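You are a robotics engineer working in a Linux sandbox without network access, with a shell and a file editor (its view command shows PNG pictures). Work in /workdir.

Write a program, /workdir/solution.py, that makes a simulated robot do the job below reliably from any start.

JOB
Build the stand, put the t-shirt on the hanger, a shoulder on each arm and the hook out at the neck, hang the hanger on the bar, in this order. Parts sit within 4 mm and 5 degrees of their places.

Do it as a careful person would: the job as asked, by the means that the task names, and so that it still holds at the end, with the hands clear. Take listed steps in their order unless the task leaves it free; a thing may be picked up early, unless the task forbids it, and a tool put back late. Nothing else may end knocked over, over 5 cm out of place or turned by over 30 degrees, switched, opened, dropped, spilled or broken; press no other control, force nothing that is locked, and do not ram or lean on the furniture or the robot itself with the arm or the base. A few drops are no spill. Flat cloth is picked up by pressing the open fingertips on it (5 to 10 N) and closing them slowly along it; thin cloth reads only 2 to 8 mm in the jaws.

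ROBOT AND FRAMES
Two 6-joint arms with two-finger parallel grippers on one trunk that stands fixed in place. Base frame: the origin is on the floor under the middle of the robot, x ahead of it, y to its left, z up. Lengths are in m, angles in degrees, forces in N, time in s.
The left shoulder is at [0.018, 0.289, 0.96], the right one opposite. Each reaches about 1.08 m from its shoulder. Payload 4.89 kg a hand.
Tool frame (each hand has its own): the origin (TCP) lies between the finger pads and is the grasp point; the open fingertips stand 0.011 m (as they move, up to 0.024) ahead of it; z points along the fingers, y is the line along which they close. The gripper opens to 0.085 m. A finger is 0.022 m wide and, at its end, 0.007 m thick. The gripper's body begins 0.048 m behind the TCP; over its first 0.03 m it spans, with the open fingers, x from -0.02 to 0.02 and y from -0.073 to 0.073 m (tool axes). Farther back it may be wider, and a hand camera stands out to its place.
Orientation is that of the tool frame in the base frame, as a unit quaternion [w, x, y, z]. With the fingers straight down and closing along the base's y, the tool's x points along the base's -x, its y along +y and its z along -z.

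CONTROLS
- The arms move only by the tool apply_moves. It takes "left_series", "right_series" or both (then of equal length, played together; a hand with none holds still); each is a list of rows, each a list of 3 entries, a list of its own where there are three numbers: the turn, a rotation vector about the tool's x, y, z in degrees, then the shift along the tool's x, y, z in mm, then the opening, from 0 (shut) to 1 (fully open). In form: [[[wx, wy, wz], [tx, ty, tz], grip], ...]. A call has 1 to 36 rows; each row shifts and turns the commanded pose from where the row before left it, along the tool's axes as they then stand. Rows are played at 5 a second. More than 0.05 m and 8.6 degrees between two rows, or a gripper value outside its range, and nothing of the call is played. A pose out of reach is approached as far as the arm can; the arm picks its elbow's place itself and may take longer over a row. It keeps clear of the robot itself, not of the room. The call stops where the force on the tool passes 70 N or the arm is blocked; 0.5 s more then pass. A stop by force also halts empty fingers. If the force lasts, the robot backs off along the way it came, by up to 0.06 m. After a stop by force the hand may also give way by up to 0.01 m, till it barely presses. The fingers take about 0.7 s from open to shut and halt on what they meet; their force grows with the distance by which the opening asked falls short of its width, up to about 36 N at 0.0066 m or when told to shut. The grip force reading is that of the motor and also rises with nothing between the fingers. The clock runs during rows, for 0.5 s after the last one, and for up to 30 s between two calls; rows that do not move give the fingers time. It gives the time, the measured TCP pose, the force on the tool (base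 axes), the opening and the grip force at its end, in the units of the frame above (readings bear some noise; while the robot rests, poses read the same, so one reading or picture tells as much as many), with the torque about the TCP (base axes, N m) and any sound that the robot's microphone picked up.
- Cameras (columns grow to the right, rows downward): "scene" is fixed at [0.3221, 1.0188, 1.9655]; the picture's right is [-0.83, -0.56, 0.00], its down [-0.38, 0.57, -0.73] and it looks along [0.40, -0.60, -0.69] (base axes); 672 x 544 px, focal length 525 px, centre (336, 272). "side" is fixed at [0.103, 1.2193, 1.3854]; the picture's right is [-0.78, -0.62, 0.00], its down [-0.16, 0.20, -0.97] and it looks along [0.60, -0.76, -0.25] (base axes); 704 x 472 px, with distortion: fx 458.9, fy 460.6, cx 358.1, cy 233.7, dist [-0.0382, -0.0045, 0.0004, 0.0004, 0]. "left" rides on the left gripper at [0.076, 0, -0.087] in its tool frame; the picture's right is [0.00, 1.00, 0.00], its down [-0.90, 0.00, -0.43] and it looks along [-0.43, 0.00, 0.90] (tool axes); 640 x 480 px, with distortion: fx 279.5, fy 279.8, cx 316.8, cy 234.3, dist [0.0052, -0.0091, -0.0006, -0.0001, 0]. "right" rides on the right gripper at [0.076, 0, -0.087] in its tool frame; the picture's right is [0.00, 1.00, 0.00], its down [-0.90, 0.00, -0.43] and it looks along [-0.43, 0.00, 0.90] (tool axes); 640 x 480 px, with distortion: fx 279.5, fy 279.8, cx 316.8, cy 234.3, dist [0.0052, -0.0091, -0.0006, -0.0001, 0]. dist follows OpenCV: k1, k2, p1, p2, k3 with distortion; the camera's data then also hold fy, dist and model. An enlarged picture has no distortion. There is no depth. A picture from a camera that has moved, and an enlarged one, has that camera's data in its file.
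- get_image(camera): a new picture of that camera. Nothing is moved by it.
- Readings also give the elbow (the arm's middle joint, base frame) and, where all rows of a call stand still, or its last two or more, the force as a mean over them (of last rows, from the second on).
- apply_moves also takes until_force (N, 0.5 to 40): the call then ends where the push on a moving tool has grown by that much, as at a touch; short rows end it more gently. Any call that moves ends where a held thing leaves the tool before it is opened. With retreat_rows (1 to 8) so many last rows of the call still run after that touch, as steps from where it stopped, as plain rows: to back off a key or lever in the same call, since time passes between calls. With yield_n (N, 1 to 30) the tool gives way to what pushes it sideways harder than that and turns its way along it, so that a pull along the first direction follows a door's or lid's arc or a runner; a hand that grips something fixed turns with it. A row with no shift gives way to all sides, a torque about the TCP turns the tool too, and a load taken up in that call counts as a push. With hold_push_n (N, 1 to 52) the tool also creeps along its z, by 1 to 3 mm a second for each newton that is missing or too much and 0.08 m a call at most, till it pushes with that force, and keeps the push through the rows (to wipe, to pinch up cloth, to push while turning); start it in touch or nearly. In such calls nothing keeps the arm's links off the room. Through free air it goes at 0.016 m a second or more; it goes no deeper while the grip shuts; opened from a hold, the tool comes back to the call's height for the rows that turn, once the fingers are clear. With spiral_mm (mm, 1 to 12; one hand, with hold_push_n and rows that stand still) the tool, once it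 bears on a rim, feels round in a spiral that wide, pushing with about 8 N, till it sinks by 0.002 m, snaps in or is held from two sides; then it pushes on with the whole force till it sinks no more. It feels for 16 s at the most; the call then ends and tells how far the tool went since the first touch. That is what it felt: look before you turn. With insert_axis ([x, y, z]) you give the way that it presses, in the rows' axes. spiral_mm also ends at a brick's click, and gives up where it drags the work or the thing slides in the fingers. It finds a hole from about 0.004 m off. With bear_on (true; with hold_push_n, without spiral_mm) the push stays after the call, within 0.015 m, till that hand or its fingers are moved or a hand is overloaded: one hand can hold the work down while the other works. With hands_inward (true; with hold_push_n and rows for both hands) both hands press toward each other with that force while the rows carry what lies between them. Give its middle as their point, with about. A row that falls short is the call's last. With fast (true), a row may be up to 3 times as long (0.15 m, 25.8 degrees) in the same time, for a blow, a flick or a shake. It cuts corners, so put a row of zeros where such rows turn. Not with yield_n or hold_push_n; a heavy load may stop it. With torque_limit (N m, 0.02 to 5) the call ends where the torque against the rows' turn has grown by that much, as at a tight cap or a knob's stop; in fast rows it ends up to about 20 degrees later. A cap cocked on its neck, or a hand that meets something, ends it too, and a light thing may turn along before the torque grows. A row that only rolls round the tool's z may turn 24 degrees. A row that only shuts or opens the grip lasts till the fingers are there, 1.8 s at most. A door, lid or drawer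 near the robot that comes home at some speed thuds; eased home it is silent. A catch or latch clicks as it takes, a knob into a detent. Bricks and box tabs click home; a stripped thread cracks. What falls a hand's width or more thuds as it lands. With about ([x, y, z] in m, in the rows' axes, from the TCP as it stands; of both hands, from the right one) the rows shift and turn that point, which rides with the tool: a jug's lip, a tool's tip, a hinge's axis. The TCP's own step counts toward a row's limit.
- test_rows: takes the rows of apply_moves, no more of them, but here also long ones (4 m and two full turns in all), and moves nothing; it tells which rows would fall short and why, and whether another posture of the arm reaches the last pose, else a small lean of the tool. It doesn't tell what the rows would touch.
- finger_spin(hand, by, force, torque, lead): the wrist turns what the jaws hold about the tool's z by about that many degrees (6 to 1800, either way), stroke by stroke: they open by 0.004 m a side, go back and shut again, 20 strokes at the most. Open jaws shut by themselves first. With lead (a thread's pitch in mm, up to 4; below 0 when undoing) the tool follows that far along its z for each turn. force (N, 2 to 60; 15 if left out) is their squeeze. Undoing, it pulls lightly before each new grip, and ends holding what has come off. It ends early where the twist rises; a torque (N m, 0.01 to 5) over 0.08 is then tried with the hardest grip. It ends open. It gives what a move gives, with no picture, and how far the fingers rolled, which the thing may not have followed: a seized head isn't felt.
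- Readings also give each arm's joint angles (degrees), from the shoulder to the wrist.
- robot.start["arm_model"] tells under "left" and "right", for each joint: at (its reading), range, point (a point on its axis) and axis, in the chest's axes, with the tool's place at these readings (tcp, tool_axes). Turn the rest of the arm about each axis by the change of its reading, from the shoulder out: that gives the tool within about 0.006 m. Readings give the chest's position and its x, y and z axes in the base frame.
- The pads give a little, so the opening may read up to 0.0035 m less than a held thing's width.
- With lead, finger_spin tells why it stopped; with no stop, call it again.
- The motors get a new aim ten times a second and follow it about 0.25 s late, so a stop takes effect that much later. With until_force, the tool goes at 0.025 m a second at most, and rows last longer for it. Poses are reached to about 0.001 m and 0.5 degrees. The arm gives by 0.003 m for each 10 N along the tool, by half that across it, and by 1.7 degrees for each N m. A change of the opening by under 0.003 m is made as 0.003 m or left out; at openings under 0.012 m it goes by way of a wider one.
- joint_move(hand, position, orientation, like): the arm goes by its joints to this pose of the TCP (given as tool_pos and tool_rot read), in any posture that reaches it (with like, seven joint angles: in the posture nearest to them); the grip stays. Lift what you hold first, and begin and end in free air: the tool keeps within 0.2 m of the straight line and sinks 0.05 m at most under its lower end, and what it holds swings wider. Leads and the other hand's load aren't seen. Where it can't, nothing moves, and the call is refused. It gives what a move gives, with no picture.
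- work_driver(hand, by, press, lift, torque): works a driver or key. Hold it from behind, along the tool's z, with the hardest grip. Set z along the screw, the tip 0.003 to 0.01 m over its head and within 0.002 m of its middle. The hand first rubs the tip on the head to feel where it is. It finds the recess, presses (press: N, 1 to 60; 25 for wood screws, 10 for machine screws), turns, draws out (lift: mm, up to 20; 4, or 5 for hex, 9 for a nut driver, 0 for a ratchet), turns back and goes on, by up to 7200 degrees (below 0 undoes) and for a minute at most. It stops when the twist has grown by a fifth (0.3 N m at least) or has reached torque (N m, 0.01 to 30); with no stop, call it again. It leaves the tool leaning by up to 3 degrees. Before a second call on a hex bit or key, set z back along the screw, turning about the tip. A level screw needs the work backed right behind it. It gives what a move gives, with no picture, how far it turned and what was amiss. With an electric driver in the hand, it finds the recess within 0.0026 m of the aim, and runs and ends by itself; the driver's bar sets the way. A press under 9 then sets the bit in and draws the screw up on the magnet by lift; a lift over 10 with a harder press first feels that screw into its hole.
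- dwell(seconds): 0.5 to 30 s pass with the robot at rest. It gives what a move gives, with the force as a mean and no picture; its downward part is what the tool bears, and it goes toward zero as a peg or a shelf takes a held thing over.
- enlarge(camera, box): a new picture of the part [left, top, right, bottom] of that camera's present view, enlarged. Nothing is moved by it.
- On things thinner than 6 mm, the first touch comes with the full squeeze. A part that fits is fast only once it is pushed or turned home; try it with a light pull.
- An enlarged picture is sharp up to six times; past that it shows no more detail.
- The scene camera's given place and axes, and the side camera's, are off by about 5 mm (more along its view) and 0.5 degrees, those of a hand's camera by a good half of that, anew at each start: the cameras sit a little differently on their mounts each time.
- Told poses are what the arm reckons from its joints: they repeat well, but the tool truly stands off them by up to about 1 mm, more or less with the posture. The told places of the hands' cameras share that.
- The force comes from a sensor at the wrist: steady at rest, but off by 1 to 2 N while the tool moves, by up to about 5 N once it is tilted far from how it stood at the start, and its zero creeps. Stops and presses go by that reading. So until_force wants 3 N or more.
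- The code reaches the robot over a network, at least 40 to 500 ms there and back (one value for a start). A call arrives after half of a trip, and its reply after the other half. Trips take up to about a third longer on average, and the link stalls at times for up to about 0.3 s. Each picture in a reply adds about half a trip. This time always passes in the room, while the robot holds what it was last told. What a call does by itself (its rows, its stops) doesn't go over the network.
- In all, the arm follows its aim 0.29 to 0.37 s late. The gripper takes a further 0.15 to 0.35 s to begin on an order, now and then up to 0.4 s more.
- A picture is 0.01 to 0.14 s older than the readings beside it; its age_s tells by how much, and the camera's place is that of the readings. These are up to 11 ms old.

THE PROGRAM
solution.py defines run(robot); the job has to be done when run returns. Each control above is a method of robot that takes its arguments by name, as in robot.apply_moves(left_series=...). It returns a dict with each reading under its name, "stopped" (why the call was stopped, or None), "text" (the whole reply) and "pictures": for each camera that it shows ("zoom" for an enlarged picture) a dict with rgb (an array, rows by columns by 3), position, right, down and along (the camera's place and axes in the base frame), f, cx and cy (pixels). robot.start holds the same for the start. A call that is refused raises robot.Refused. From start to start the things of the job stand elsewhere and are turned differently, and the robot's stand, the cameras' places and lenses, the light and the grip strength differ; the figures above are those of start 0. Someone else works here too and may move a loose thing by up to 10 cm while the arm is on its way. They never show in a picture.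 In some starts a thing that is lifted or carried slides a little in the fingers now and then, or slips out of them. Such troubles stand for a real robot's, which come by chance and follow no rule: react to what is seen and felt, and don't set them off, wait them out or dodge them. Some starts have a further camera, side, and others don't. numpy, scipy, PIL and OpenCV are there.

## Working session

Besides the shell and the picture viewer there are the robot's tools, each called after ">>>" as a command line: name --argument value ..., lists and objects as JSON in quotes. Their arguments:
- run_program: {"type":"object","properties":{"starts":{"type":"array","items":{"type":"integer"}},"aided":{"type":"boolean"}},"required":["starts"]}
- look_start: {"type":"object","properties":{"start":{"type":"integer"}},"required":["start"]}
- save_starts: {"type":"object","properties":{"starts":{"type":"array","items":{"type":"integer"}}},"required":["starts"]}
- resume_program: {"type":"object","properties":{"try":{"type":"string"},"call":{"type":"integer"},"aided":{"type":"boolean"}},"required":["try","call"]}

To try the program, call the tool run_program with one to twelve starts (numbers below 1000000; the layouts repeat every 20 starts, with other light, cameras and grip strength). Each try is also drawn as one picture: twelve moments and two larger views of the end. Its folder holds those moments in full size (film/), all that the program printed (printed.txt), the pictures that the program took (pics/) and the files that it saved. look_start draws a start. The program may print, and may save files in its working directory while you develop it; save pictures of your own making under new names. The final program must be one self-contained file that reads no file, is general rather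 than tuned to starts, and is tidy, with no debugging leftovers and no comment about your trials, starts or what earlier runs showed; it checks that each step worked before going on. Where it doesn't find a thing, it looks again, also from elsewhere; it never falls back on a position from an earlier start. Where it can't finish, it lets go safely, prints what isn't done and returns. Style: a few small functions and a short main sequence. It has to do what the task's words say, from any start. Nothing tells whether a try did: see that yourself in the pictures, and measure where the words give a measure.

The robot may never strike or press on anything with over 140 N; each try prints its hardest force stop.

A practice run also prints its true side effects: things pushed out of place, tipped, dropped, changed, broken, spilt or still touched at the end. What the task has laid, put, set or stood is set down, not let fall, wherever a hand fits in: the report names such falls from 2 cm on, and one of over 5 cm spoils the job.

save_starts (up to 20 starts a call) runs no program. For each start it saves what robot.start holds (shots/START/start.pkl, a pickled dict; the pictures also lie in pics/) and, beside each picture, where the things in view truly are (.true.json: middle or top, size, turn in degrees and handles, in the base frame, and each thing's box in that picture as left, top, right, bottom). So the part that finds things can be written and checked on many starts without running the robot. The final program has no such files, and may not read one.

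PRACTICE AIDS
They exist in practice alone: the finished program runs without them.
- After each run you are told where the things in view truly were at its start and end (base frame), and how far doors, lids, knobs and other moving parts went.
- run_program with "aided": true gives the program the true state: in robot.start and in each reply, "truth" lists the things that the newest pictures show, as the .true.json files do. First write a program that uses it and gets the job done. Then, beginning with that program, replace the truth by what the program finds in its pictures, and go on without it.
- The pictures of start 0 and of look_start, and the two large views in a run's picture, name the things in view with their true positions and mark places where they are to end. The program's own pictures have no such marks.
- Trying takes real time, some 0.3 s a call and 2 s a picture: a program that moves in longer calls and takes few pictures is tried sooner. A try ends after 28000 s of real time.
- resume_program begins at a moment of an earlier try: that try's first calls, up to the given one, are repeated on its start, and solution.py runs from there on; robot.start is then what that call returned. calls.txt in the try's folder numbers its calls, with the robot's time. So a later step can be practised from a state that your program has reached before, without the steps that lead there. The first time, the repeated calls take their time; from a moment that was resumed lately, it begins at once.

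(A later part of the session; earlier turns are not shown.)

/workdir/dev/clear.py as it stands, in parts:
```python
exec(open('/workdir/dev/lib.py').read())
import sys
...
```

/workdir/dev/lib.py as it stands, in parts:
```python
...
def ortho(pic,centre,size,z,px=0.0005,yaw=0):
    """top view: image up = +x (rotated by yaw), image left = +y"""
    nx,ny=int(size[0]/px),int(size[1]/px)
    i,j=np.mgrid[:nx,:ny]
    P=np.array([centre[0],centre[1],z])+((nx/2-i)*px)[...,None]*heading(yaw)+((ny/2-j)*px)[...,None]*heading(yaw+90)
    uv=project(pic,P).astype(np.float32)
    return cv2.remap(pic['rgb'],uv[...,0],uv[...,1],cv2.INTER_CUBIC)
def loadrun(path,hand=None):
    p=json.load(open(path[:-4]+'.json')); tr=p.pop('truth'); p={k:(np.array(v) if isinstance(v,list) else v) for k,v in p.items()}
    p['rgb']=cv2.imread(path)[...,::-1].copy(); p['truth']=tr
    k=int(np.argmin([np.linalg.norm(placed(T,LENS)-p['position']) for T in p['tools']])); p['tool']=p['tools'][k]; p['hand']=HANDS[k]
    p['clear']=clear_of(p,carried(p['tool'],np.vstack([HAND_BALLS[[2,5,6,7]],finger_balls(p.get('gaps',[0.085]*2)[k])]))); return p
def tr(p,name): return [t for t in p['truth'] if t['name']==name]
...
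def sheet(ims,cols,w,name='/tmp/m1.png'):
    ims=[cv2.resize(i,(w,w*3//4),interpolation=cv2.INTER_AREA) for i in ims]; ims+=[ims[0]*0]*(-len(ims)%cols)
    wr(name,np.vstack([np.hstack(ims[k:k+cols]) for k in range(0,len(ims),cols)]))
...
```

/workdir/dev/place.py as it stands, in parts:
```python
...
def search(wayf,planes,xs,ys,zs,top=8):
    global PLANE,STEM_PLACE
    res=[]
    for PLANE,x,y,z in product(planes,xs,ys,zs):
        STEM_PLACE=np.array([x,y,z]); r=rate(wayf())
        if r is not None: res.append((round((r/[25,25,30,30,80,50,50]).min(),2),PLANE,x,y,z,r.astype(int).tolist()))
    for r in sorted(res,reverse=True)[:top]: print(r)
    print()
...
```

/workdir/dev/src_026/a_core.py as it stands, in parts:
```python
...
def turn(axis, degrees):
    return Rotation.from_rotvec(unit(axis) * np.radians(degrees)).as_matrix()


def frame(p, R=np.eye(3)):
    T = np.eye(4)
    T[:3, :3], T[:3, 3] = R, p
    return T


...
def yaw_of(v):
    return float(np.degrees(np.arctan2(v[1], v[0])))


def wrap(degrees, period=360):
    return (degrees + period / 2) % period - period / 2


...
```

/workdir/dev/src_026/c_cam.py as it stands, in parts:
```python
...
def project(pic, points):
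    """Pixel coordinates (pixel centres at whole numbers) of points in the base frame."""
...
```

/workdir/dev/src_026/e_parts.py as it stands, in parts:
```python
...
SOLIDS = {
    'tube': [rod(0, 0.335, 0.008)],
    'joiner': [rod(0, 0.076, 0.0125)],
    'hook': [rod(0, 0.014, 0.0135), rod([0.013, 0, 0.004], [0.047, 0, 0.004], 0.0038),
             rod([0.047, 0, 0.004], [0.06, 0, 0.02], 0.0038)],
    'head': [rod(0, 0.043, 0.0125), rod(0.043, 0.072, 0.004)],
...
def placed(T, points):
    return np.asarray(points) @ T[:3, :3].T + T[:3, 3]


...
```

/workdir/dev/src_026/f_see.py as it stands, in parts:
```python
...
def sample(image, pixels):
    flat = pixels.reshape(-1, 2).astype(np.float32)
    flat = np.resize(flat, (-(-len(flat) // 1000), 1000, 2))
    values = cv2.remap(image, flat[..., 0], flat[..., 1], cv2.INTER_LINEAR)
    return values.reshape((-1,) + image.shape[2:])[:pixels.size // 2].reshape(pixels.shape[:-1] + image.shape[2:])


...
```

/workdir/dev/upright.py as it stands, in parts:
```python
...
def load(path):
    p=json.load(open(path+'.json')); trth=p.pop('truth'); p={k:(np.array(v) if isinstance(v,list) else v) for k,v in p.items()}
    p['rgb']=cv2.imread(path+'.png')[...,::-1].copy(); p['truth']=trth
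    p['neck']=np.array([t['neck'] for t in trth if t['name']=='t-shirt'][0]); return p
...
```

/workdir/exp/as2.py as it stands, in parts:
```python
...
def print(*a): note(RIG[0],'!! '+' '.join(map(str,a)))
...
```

View /tmp/m1.png

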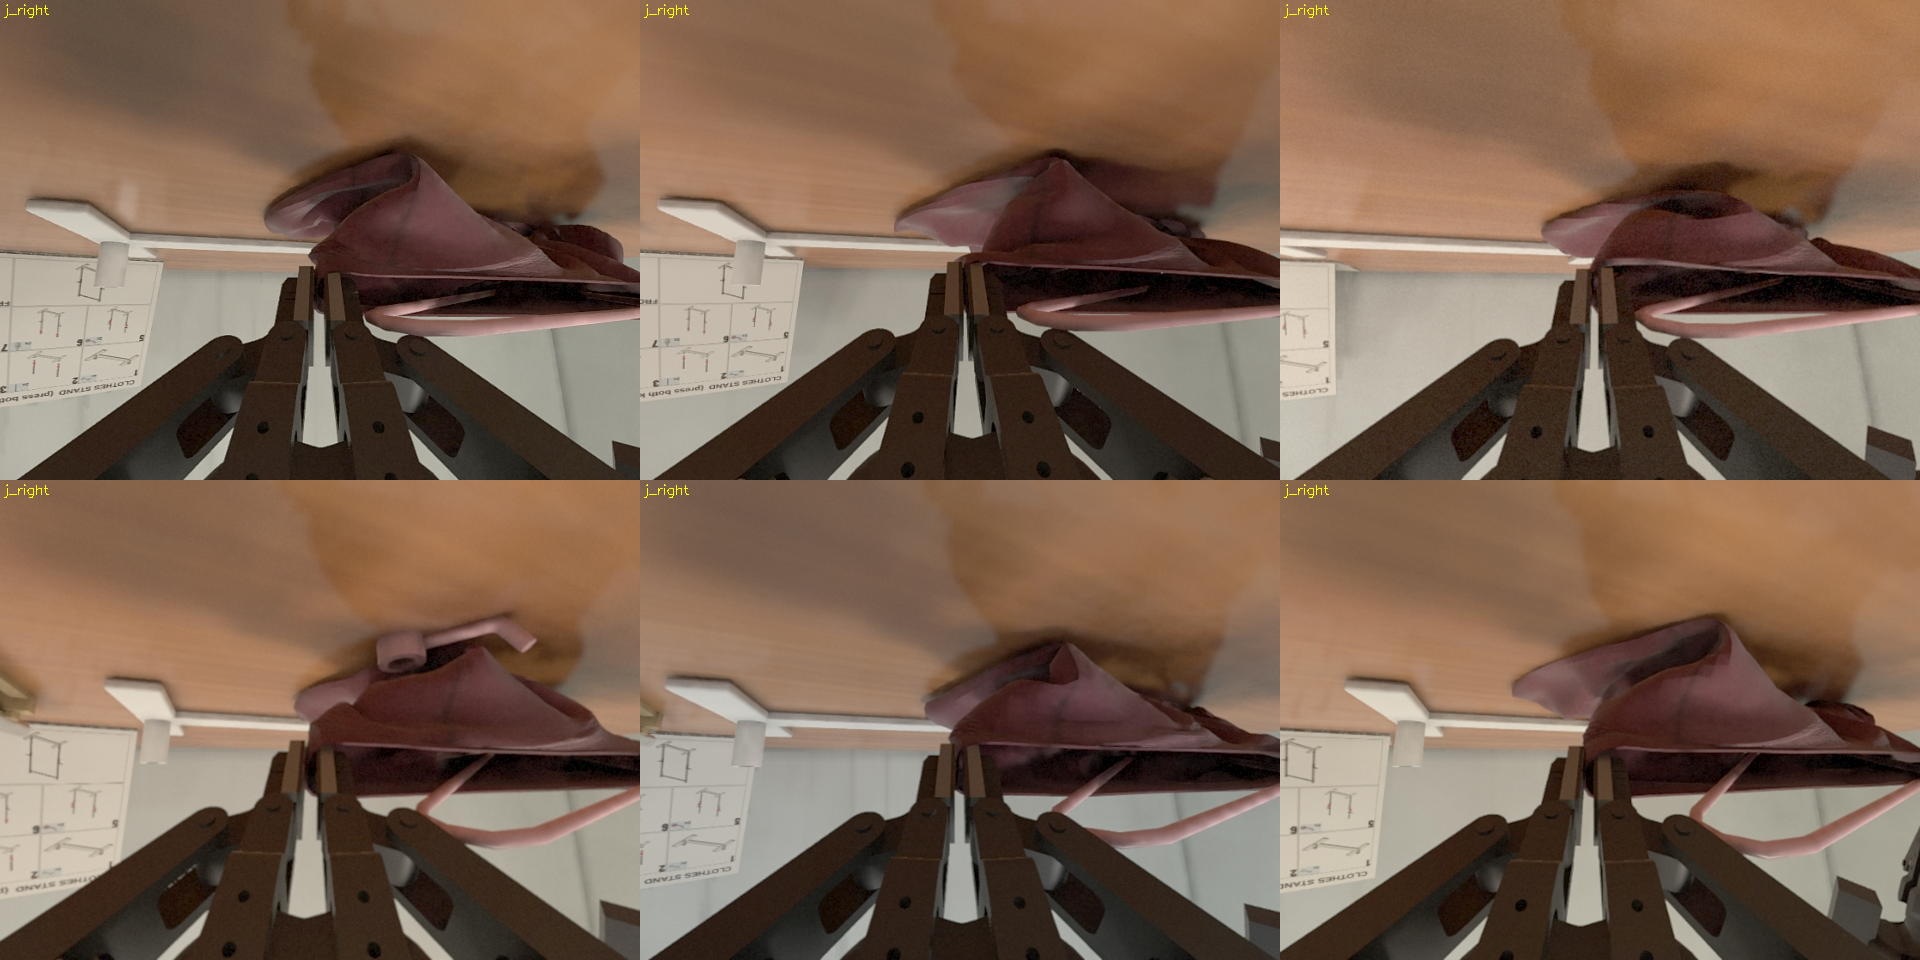

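```bash
cd /workdir && cat > /tmp/a.py <<'E'
exec(open('/workdir/dev/lib.py').read())
ims=[]
for n in (11,18,1,16,5,12):
  for m in 'hjl':
    f=f'runs/026_start{n}/{m}_right.png'
    if not os.path.exists(f): ims.append(ims[0]*0); continue
    p=loadrun(f); H=p['tools'][0]@p['held']; t=tr(p,'hanger')
    if n==11 and m=='j': print(t)
    t=t[0]; dy=wrap(t['yaw']-yaw_of(-H[:3,0]))
    best=None
    r,g,b=np.moveaxis(p['rgb'].astype(np.float32),-1,0); pink=cv2.GaussianBlur(((r>1.25*g)&(b>0.88*g)&(g>0.5*r)&(r>70)).astype(np.float32),(0,0),3)
    pts=np.vstack([np.linspace(a,b,8) for a,b,_ in SOLIDS['hanger'][2:9]])
    for roll in np.arange(-20,20,0.5):
      for dt in (-1,0,1):
        H2=frame(H[:3,3],turn(Z,dy)@H[:3,:3]@turn(X,t['tilt']-90+dt)@turn(Z,roll)); s=sample(pink,project(p,placed(H2,pts))).mean()
        if best is None or s>best[0]: best=s,roll,H2
    s,roll,H2=best; nose=placed(H2,[0.18,0,-0.112]); T=p['tools'][1]
    print(n,m,f'{s:.2f} roll {roll} tilt {t["tilt"]} dyaw {dy:.0f} nose inH',((nose-H[:3,3])@H[:3,:3]*1000).round(),'inTool',((nose-T[:3,3])@T[:3,:3]*1000).round(),'dz',round((nose-T[:3,3])[2]*1000))
    im=(255*(p['rgb']/255.)**0.55).astype(np.uint8).copy()
    for u in project(p,placed(H2,pts)): cv2.circle(im,tuple(np.round(u).astype(int)),1,(0,255,0),-1)
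    cv2.circle(im,tuple(np.round(project(p,T[:3,3])).astype(int)),2,(255,255,0),-1)
    cv2.putText(im,f'{n}{m}',(210,160),0,0.6,(255,255,0),2); ims.append(im[130:460,200:640])
sheet([ims[3*i+j] for j in range(3) for i in range(6)][6:],4,480)
E
python3 /tmp/a.py
```

```text
11 h 0.13 roll 0.5 tilt 87 dyaw -0 nose inH [ 180.   -2. -111.] inTool [100.  49. -63.] dz -40
[{'name': 'hanger', 'centre': [0.596, 0.114, 0.804], 'size': [0.367, 0.005, 0.198], 'yaw': 68.0, 'tilt': 84, 'foot_top_z': [0.784, 0.823]}]
11 j 0.28 roll 0.0 tilt 84 dyaw -4 nose inH [188. -10. -98.] inTool [ 12.  15. -13.] dz -2
11 l 0.41 roll -11.0 tilt 83 dyaw -3 nose inH [182. -46. -98.] inTool [11. -7. 67.] dz -50
18 h 0.16 roll 1.5 tilt 89 dyaw -0 nose inH [ 180.    5. -112.] inTool [ 94.  50. -67.] dz -32
18 j 0.17 roll 1.5 tilt 85 dyaw -5 nose inH [188.  -5. -97.] inTool [ 10.  18. -15.] dz 2
18 l 0.35 roll -3.0 tilt 82 dyaw -4 nose inH [187. -23. -97.] inTool [-10. -16.  53.] dz -24
1 h 0.20 roll 7.0 tilt 89 dyaw 2 nose inH [ 175.   22. -118.] inTool [ 79.  43. -74.] dz -16
1 j 0.25 roll 2.5 tilt 81 dyaw -2 nose inH [ 184.   -8. -105.] inTool [ 6. 14. -8.] dz 0
16 h 0.17 roll 0.0 tilt 89 dyaw -0 nose inH [ 180.   -0. -111.] inTool [ 91.  74. -59.] dz -36
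16 j 0.24 roll -12.0 tilt 82 dyaw -7 nose inH [188. -54. -82.] inTool [56. 40. 14.] dz -53
16 l 0.11 roll -8.0 tilt 79 dyaw -10 nose inH [194. -48. -71.] inTool [33. 12. 34.] dz -48
5 h 0.24 roll 0.0 tilt 90 dyaw 2 nose inH [ 176.    2. -118.] inTool [ 94.  43. -64.] dz -35
5 j 0.20 roll 6.5 tilt 83 dyaw -6 nose inH [189.   9. -95.] inTool [  2.  30. -19.] dz 11
5 l 0.28 roll -3.0 tilt 81 dyaw -10 nose inH [196. -25. -77.] inTool [11.  6. 24.] dz -24
12 h 0.14 roll 0.5 tilt 90 dyaw 1 nose inH [ 178.    4. -115.] inTool [ 88.  69. -60.] dz -32
12 j 0.11 roll 14.5 tilt 80 dyaw -7 nose inH [186.  27. -97.] inTool [-15.  32. -26.] dz 29
12 l 0.17 roll -0.5 tilt 72 dyaw -4 nose inH [188. -34. -93.] inTool [ -2. -28.  62.] dz -37
```

View /tmp/m1.png

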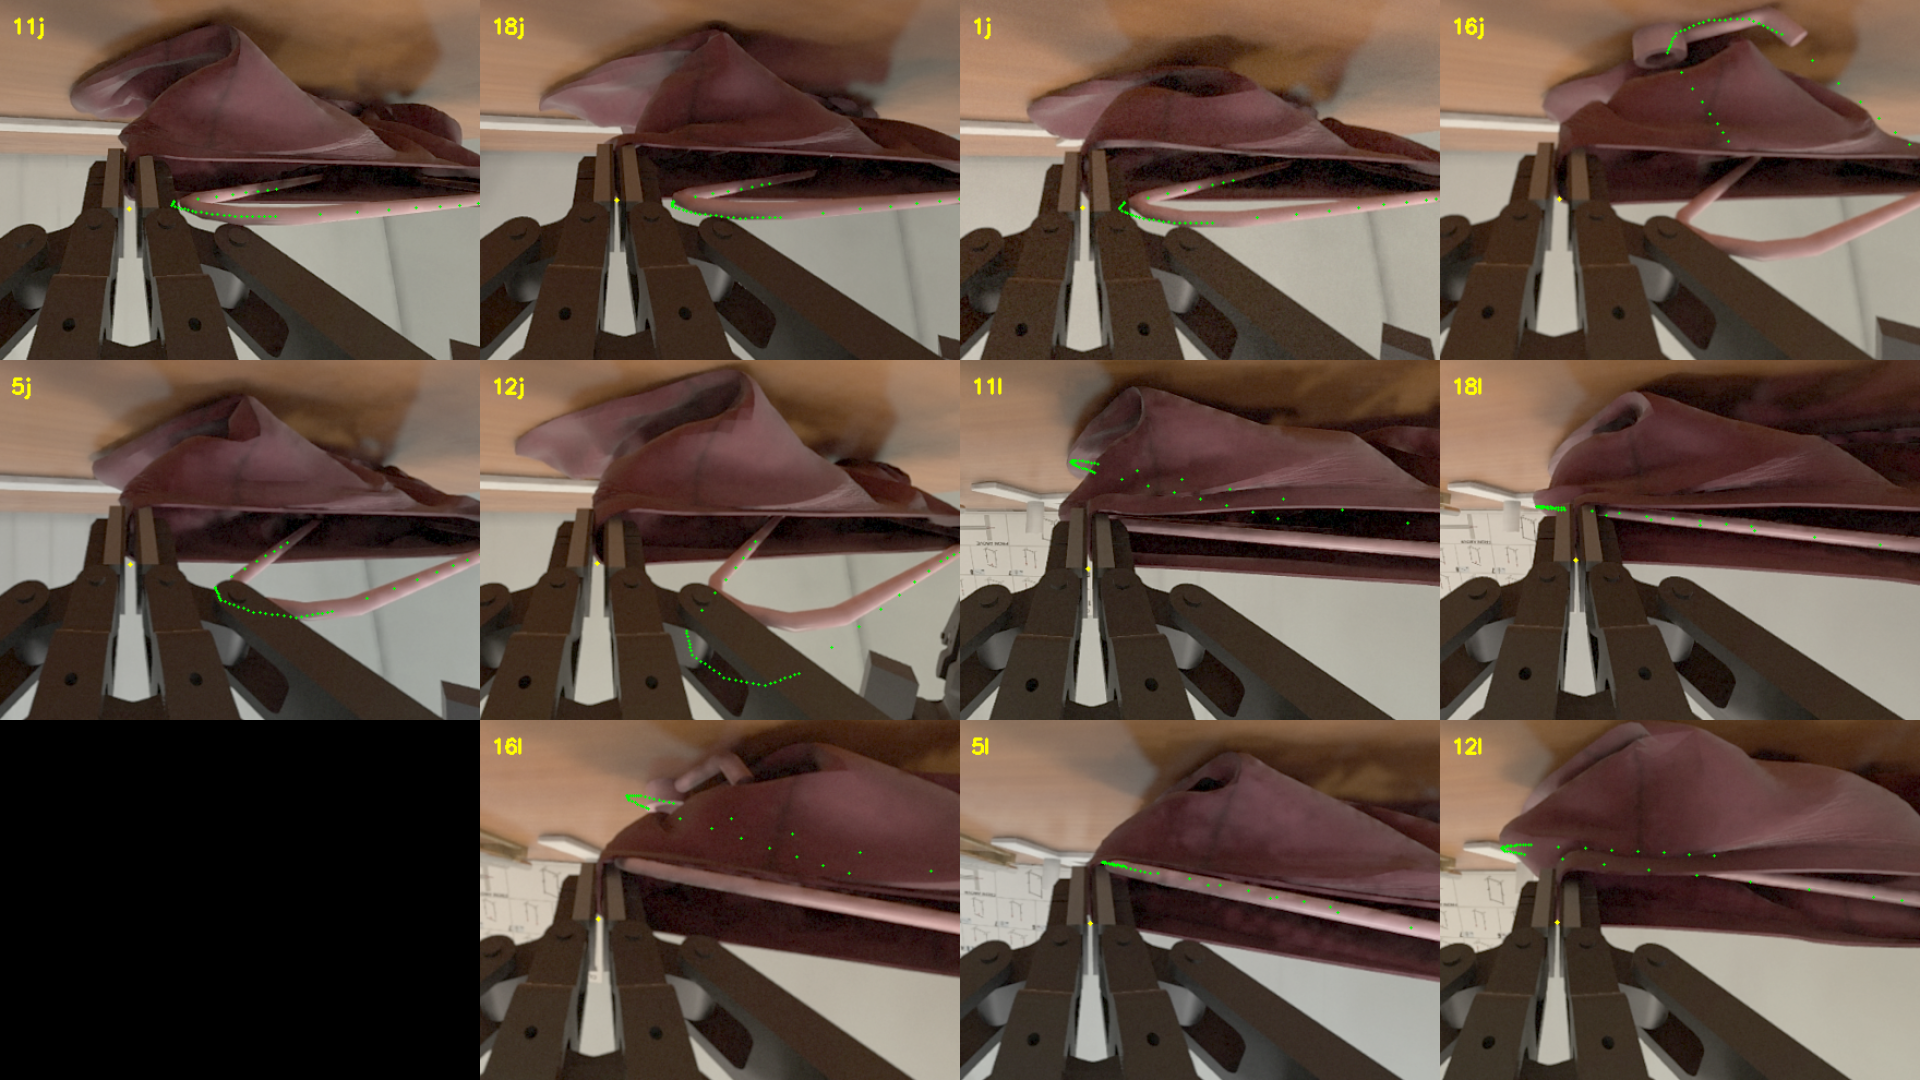

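```bash
cd /workdir && cut -c11-250 runs/026_start13/log.txt | grep -v thud; cat > /tmp/a.py <<'E'
exec(open('/workdir/dev/lib.py').read())
ims=[]
for f in sorted(glob.glob('runs/026_start13/neck*.png'))[:2]+['runs/026_start13/d_right.png']+sorted(glob.glob('runs/026_start11/neck*.png'))[:2]+['runs/026_start11/d_right.png']:
    ims.append((255*(loadrun(f)['rgb']/255.)**0.6).astype(np.uint8)[::-1,::-1].copy())
for n in (2,12,11):
    d=pickle.load(open(f'runs/026_start{n}/fit003.pkl','rb')); p=d['pics'][0]; p['rgb']=cv2.imdecode(p['png'],1); R=d['R']
    ims.append(ortho(p,placed(R,-0.04*Z),(0.3,0.4),0.74,0.000625,yaw_of(-R[:3,2]))); print(n,R[:3,3],yaw_of(-R[:3,2]),[ (t['name'],t['centre'],t['size']) for t in d['truth'] if 'rest' in t['name']])
sheet(ims,3,640)
E
python3 /tmp/a.py
```

```text
t=0.0] {'slide': 0.025, 'height': 0.045, 'ease': 0.03, 'side': 0.03, 'nose': 0.022, 'rho': 0.048} 
t=1.5] cal 0.8,-1.1,2.8 #1:79
t=2.7] cal 2.1,0.9,-0.2 #2:76
t=97.1] sleeve err [-1,2,-1] 
t=118.2] neck az -92 at [22,2,-331] lip [46,-11,49] 0.54 0.18
t=120.2] b gaps 0.0016 0.0232 F [-1.7  0.3 -0.3] neckR [-3,7,53] sl ['66,80,-78', '25,98,-262', '40,13,-235', '44,62,288'] 
t=123.8] d gaps 0.0016 0.0 F [-1.7  0.2 -0.5] neckR [-27,22,29] sl ['-13,87,-65', '-69,77,-246', '42,32,-217', '-13,53,306'] 
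t=127.0] !! the right hand missed the collar 
t=128.8] neck az -36 at [15,8,-333] lip [22,-50,-12] 0.18 0.27
t=131.7] 1b gaps 0.0016 0.0228 F [-2.1  1.  -0.4] neckR [-4,3,50] sl ['-21,91,-78', '-68,86,-262', '14,46,-234', '-12,57,293'] 
t=135.3] 1d gaps 0.0016 0.0008 F [-1.9  0.9 -0.5] neckR [-23,26,31] sl ['-69,46,-70', '-96,-6,-253', '-20,55,-225', '-31,11,301'] 
t=146.7] !! GAVE UP Failed('the collar slipped') 
2 [1.0724 0.4008 0.7425] -178.4404280716102 []
12 [1.0384 0.451  0.7425] -177.7802901456043 []
11 [0.9456 0.4757 0.7425] 171.8776170176914 []
```

View /tmp/m1.png

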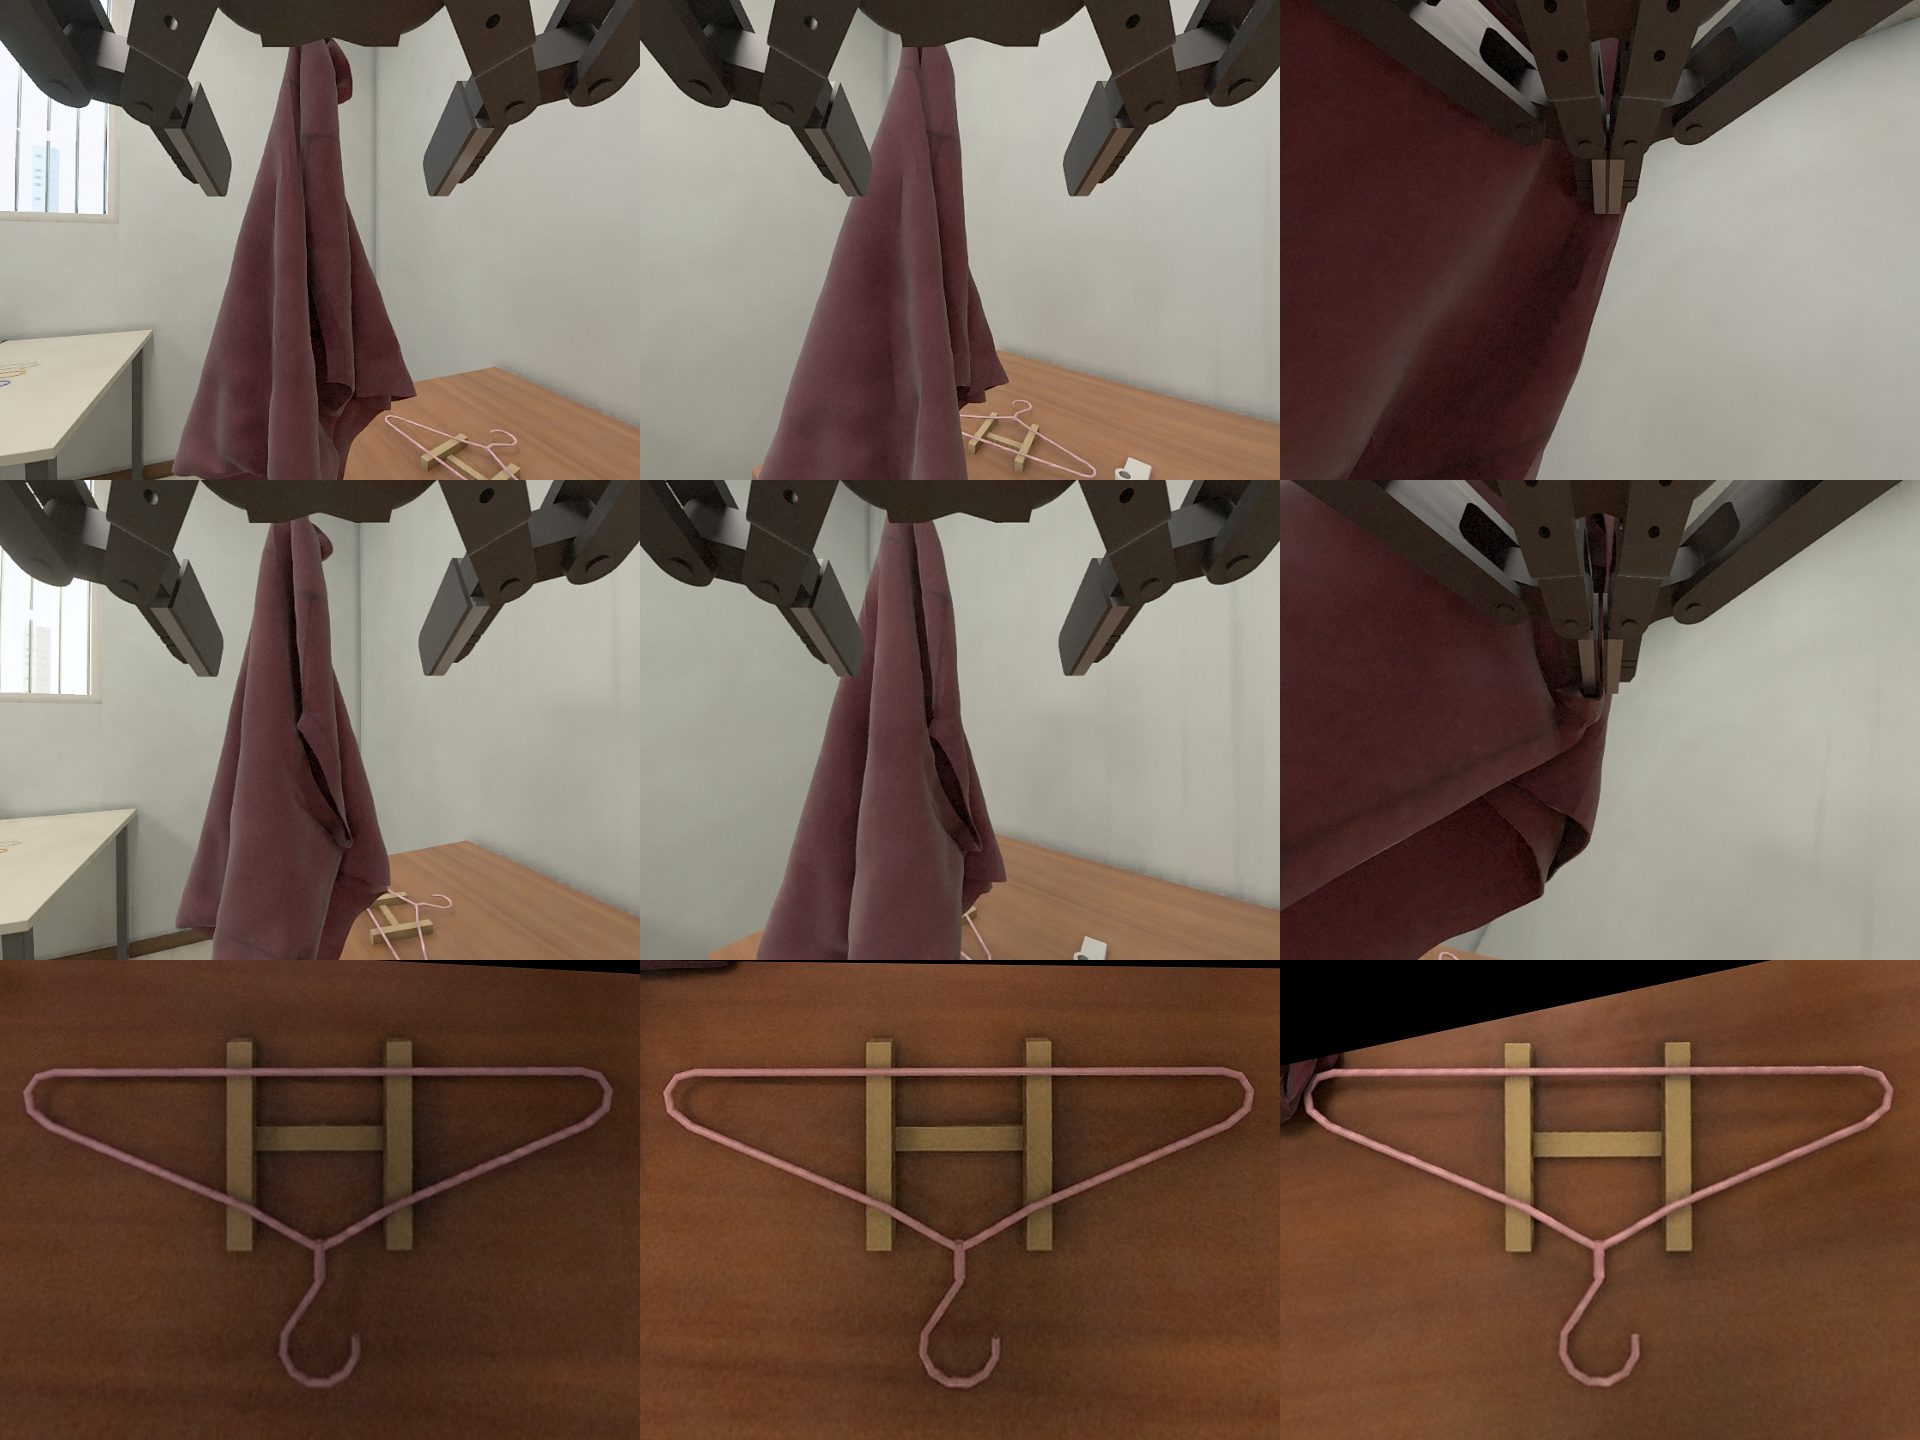

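```bash
cd /workdir && cat > /tmp/a.py <<'E'
exec(open('/workdir/dev/lib.py').read())
import re
for n in range(20):
    s=pickle.load(open(f'shots/{n}/start.pkl','rb')); t=json.load(open(glob.glob(f'shots/{n}/pics/*scene*.true.json')[0]))
    t=t if isinstance(t,list) else t.get('things',t)
    sh=[x for x in t if x['name']=='t-shirt'][0]; b=[x for x in t if x['name']=='rail base'][0]; h=[x for x in t if x['name']=='hanger'][0]
    out=''
    for r in ('024','025','026'):
        f=f'runs/{r}_start{n}/log.txt'
        if os.path.exists(f):
            m=re.search(r'neck az.*',open(f).read()); out+=f' | {r} '+(m.group(0)[:32] if m else '')
    print(n,'tip',sh['corners'][0][:2],'base',b['centre'][:2],'hanger',h['centre'][:2],h['yaw'],out)
E
python3 /tmp/a.py; grep -n "SLEEVE_UP\b" runs/025_start1/solution.py | head -5; grep -n "rig.go('left', \[shifted(T, 0.2" runs/02[45]_start1/solution.py; cat dev/fake.py dev/patch.py
```

```text
0 tip [0.532, 0.633] base [0.857, 0.092] hanger [0.955, 0.56] -83.0 
1 tip [0.532, 0.383] base [0.846, -0.191] hanger [0.984, 0.307] -97.0  | 024 neck az -53 off [-6,2,6]  | 025 neck az -97 at [46,-0,-318] err  | 026 neck az -99 at [65,1,-314] lip [
2 tip [0.632, 0.483] base [0.882, -0.073] hanger [1.046, 0.401] -88.0  | 024 neck az -6 off [18,43,1]  | 025 neck az -66 at [66,0,-316] err [ | 026 neck az -92 at [51,2,-317] lip [
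3 tip [0.582, 0.583] base [0.856, 0.036] hanger [0.987, 0.521] -107.0 
4 tip [0.582, 0.583] base [0.903, 0.053] hanger [1.018, 0.514] -68.0 
5 tip [0.582, 0.533] base [0.908, -0.017] hanger [0.959, 0.437] -82.0  | 024 neck az -47 off [-24,31,16]  | 025 neck az -30 at [38,0,-310] err [ | 026 neck az -81 at [48,3,-318] lip [
6 tip [0.632, 0.483] base [0.947, -0.068] hanger [1.007, 0.406] -90.0 
7 tip [0.632, 0.483] base [0.906, -0.087] hanger [0.991, 0.378] -88.0 
8 tip [0.582, 0.533] base [0.899, -0.039] hanger [0.974, 0.439] -93.0 
9 tip [0.632, 0.483] base [0.915, -0.058] hanger [0.994, 0.387] -105.0 
10 tip [0.582, 0.483] base [0.913, -0.038] hanger [0.997, 0.413] -96.0  | 024 neck az -54 off [-4,-2,4]  | 025 neck az -87 at [51,0,-318] err [ | 026 neck az -58 at [65,6,-316] lip [
11 tip [0.582, 0.533] base [0.901, -0.022] hanger [0.92, 0.479] -98.0  | 024 neck az -38 off [2,16,-1]  | 025 neck az -20 at [45,-0,-311] err  | 026 neck az -82 at [46,3,-315] lip [
12 tip [0.582, 0.533] base [0.888, 0.003] hanger [1.012, 0.449] -88.0  | 024 neck az -48 off [-5,9,-1]  | 025 neck az -20 at [45,-0,-318] err  | 026 neck az -103 at [55,0,-317] lip 
13 tip [0.632, 0.483] base [0.927, -0.067] hanger [0.999, 0.378] -78.0  | 024 neck az -18 off [18,30,2]  | 025 neck az -84 at [62,-0,-315] err  | 026 neck az -92 at [22,2,-331] lip [
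14 tip [0.582, 0.633] base [0.897, 0.083] hanger [0.969, 0.581] -83.0 
15 tip [0.582, 0.483] base [0.926, -0.033] hanger [0.936, 0.423] -82.0 
16 tip [0.582, 0.533] base [0.915, 0.01] hanger [0.967, 0.482] -101.0  | 024 neck az 6 off [-31,50,36]  | 025 neck az -70 at [56,-0,-318] err  | 026 neck az -95 at [48,1,-309] lip [
17 tip [0.582, 0.533] base [0.91, -0.022] hanger [0.956, 0.479] -75.0 
18 tip [0.582, 0.483] base [0.916, -0.052] hanger [0.956, 0.388] -81.0  | 025 neck az -69 at [53,-0,-314] err  | 026 neck az -91 at [57,2,-317] lip [
19 tip [0.632, 0.483] base [0.939, -0.061] hanger [0.985, 0.389] -86.0 
1394:SLEEVE_UP = tool([0.58, 0.15, 1.39], 5, 15, 22)
1435:    rig.go('left', [shifted(T, 0.256 * Z), tool(SLEEVE_UP[:3, 3] + 0.22 * Y, 62, 8), SLEEVE_UP], step=0.048, swing=8.5, rest=8)
1440:    near = SLEEVE_UP[:3, 3] + 0.05 * heading(yaw - 110) - 0.293 * Z
1487:        T = tool(lip, yaw_of(lip - SLEEVE_UP[:3, 3]) + 11 + PAR['entry'], PAR['pinch_lean'], -27)
1807:    az=yaw_of(N-SLEEVE_UP[:3,3]); R=turn(Z,az); lip=N+R@[-0.012,-0.010,0.023]
runs/024_start1/solution.py:1389:    rig.go('left', [shifted(T, 0.256 * Z), tool(SLEEVE_UP[:3, 3] + 0.22 * Y, 70, 8), SLEEVE_UP], step=0.048, swing=8.5, rest=8)
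runs/025_start1/solution.py:1435:    rig.go('left', [shifted(T, 0.256 * Z), tool(SLEEVE_UP[:3, 3] + 0.22 * Y, 62, 8), SLEEVE_UP], step=0.048, swing=8.5, rest=8)
"""kinematic dry run of solution.py: python3 dev/fake.py START"""
import sys,pickle,json,glob,numpy as np,os,time
src=open('/workdir/solution.py').read(); G={}; exec(compile(src,'solution.py','exec'),G)
from scipy.spatial.transform import Rotation
os.makedirs('/tmp/fk',exist_ok=True); os.chdir('/tmp/fk')
if os.path.exists('log.txt'): os.remove('log.txt')
G['keep']=lambda *a: None
if os.path.exists('/workdir/dev/patch.py'): exec(open('/workdir/dev/patch.py').read(),G)
class Fake:
    class Refused(Exception): pass
    def __init__(s,n):
        s.n=n
        s.start=pickle.load(open(f'/workdir/shots/{n}/start.pkl','rb'))
        th={}
        for f in glob.glob(f'/workdir/shots/{n}/pics/*.true.json'):
            for x in json.load(open(f))['things']: th[(x['name'],tuple(x['centre']))]=x
        s.start['truth']=list(th.values()); s.now=dict(s.start); s.now['text']=''
        for t in s.start['truth']:
            if t['name']=='t-shirt': t['neck']=[0.627,0.178,1.085]
        s.T={h:G['Rig'](s).pose(h) for h in ('left','right')}; s.calls=0; s.width={'left':0.002,'right':0.002}
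    def apply_moves(s,**a):
        s.calls+=1
        for h in s.T:
            for w,t,g in a.get(h+'_series',[]):
                assert np.linalg.norm(w)<8.6*(3 if a.get('fast') else 1)+1e-6 and np.linalg.norm(t)<50*(3 if a.get('fast') else 1)+1e-6
                s.T[h]=s.T[h]@G['frame'](np.array(t)/1000,Rotation.from_rotvec(np.radians(w)).as_matrix())
                s.now[h+'_finger_gap']=max(s.width[h],g*0.085)
            if a.get(h+'_series') and a.get('insert_axis'): s.T[h]=s.T[h]@G['frame'](np.array(a['insert_axis'])*G.get('SINK',0.013))
            q=G['joints_for'](h,s.T[h])
            if G['slack'](q)<0: sys.stderr.write(f'{s.n} {h} t={s.now["clock"]} bad {q}\n')
            x,y,z,w=Rotation.from_matrix(s.T[h][:3,:3]).as_quat()
            s.now[h+'_tool_rot']=[w,x,y,z]; s.now[h+'_tool_pos']=list(s.T[h][:3,3])
            if q is not None: s.now[h+'_joint angles']=list(np.insert(q,2,0))
        s.now['clock']=round(s.now['clock']+0.7+0.2*max(len(a.get(h+'_series',[])) for h in s.T),1)
        return dict(s.now)
    def dwell(s,seconds): s.now['clock']+=seconds; return dict(s.now)
    def get_image(s,camera): return dict(s.now,pictures=s.start['pictures'])
    def enlarge(s,camera,box): return dict(s.now,pictures={'zoom':s.start['pictures'][camera]})
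np.set_printoptions(precision=3,suppress=True,linewidth=200)
for n in sys.argv[1:]:
    import io,contextlib,traceback
    buf=io.StringIO(); r=Fake(int(n)); t0=time.time()
    try:
        with contextlib.redirect_stdout(buf): G['run'](r)
        print(n,'ok',r.now['clock'],'calls',r.calls,'cpu',round(time.time()-t0),buf.getvalue()[-900:])
    except Exception as e:
        print(n,buf.getvalue()[-900:]); tb=traceback.extract_tb(e.__traceback__); print(" > ".join(f"{f.name}:{f.lineno}" for f in tb[1:]), repr(e)[:200])
NAMES={'joiner':'tube joiner','hook':'side hook','head':'post head','knob':'end knob','tube':'steel tube','bar':'top bar','eye':'top bar','hanger':'hanger'}
def true_parts(th):
    out=[]
    for kind,name in list(NAMES.items())[:6]:
        for t in th:
            if t['name']!=name: continue
            c=np.array(t['centre']); y=t['yaw']
            if kind=='tube': T=frame(c,turn(Z,wrap(y+90,180)))@frame(-0.1675*X,turn(Y,90))
            elif kind=='bar': T=frame(c-0.008*Z,turn(Z,y))
            elif kind=='hook': T=frame([*(c-0.025*heading(y))[:2],TABLE],turn(Z,y))@RESTS[kind][0]
            elif kind=='knob': T=frame([*(c+0.016*heading(y))[:2],TABLE],turn(Z,y+180))@RESTS[kind][0]
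            else: T=frame([*c[:2],TABLE])
            out.append(Part(kind,T))
    return out
class _V:
    def __init__(s,*a): s.share={'cloth':np.zeros((9,9))}
    def figure(s,*a): return 0,0
    def peak(s,*a):
        b=[t for t in TH if t['name']=='rail base'][0]; return 1,frame([*b['centre'][:2],0.732],turn(Z,b['yaw']+180))
    def point(s,p): c=[t for t in TH if t['name']=='t-shirt'][0]['centre']; return np.array([[c[0]+a,c[1]+b,0.732] for a in (-.05,0,.05) for b in (-.06,0,.06)])
TopView=_V
_survey=survey; _inspect=inspect
def survey(rig,attempt=0):
    global TH,small_parts,rods
    TH=rig.robot.start['truth']; parts=rig.loose or true_parts(TH)
    small_parts=lambda v:[p for p in rig.loose or parts if p.kind not in LONG]; rods=lambda v:[p for p in rig.loose or parts if p.kind in LONG]
    _survey(rig,attempt)
def edge_fit(pics,T,*a,**k): return 1,T
class _F: cost=0
def _ls(f,x,**a): r=_F(); r.x=x; return r
class optimize: least_squares=staticmethod(_ls)
def clear_of(*a): return None
_co=close_on
def close_on(rig,hand,kind,T):
    rig.robot.width[hand]=0.0075 if kind=='hook' and abs(rig.pose(hand)[2,2])<0.5 else WIDTH[kind]
    _co(rig,hand,kind,T)
    G=np.linalg.inv(rig.held[hand].pose); print(f'{kind[:2]}{hand[0].upper()}{G[2,3]*1000:.0f}/{np.degrees(np.arccos(np.clip(-G[2,2],-1,1))):.0f}'+('r' if G[2,0]>0.5 else ''),end=' ')
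_sd=set_down
def set_down(rig,hand): print('RELAY',end=' '); _sd(rig,hand)
def press_on(*a): return True
DRY=1
def slide_home(rig,hand,place,way): place(way); let_go(rig,hand)
_tv=views_of
def views_of(rig,hand,point,count):
    r=_tv(rig,hand,point,count); print('v'+'/'.join(f"{yaw_of(point-p['position']):.0f}^{np.degrees(np.arcsin(unit(p['position']-point)[2])):.0f}" for p in r),end=' '); return r
def zoom_on(rig,camera,point,size): return camera in HANDS and camera_at(rig,camera,rig.pose(camera))


def note_hanger(rig,view): pass
if 'tell' in globals():
    import builtins; print=builtins.print
    def tell(rig,m): pass
    def note(rig,m):
        if '!!' in m or 'travel' in m: print(m)
    def keep(*a): pass
    _play=Rig.play
    def _pl(s,paths,*a,**k):
        if 'bar' in s.fixed:
          worst=(1,)
          for i in range(len(next(iter(paths.values())))):
            q={h:joints_for(h,paths[h][i]) if h in paths else s.joints(h) for h in HANDS}
            for h in HANDS:
                if slack(q[h])<0: print('SLACK',h,s.now['clock'],i,q[h]); return _play(s,paths,*a,**k)
            for h in paths:
                r=Room(s,h,load=NOTHING,beside=arm_balls(OTHER[h],q[OTHER[h]],s.gap(OTHER[h]),NOTHING),without=['shirt']+s.loose); c=r.clearances(q[h]).min(1)[1:]
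                c[0]=min(c[0],distances(arm_balls(h,q[h],s.gap(h),load_of(s,h)),r.things).min())
                worst=min(worst,(round(c.min(),3),h,int(c.argmin()),i))
          if worst[0]<0.015: print('CLOSE',float(worst[0]),*worst[1:],end='; ')
        return _play(s,paths,*a,**k)
    Rig.play=_pl
    Rig.force=lambda s,h: np.array([0,0,s.now['clock']*10])
    _mom=moment
    def moment(rig,name): print(f'<{name} {rig.now["clock"]:.0f}>',end=' ')
```

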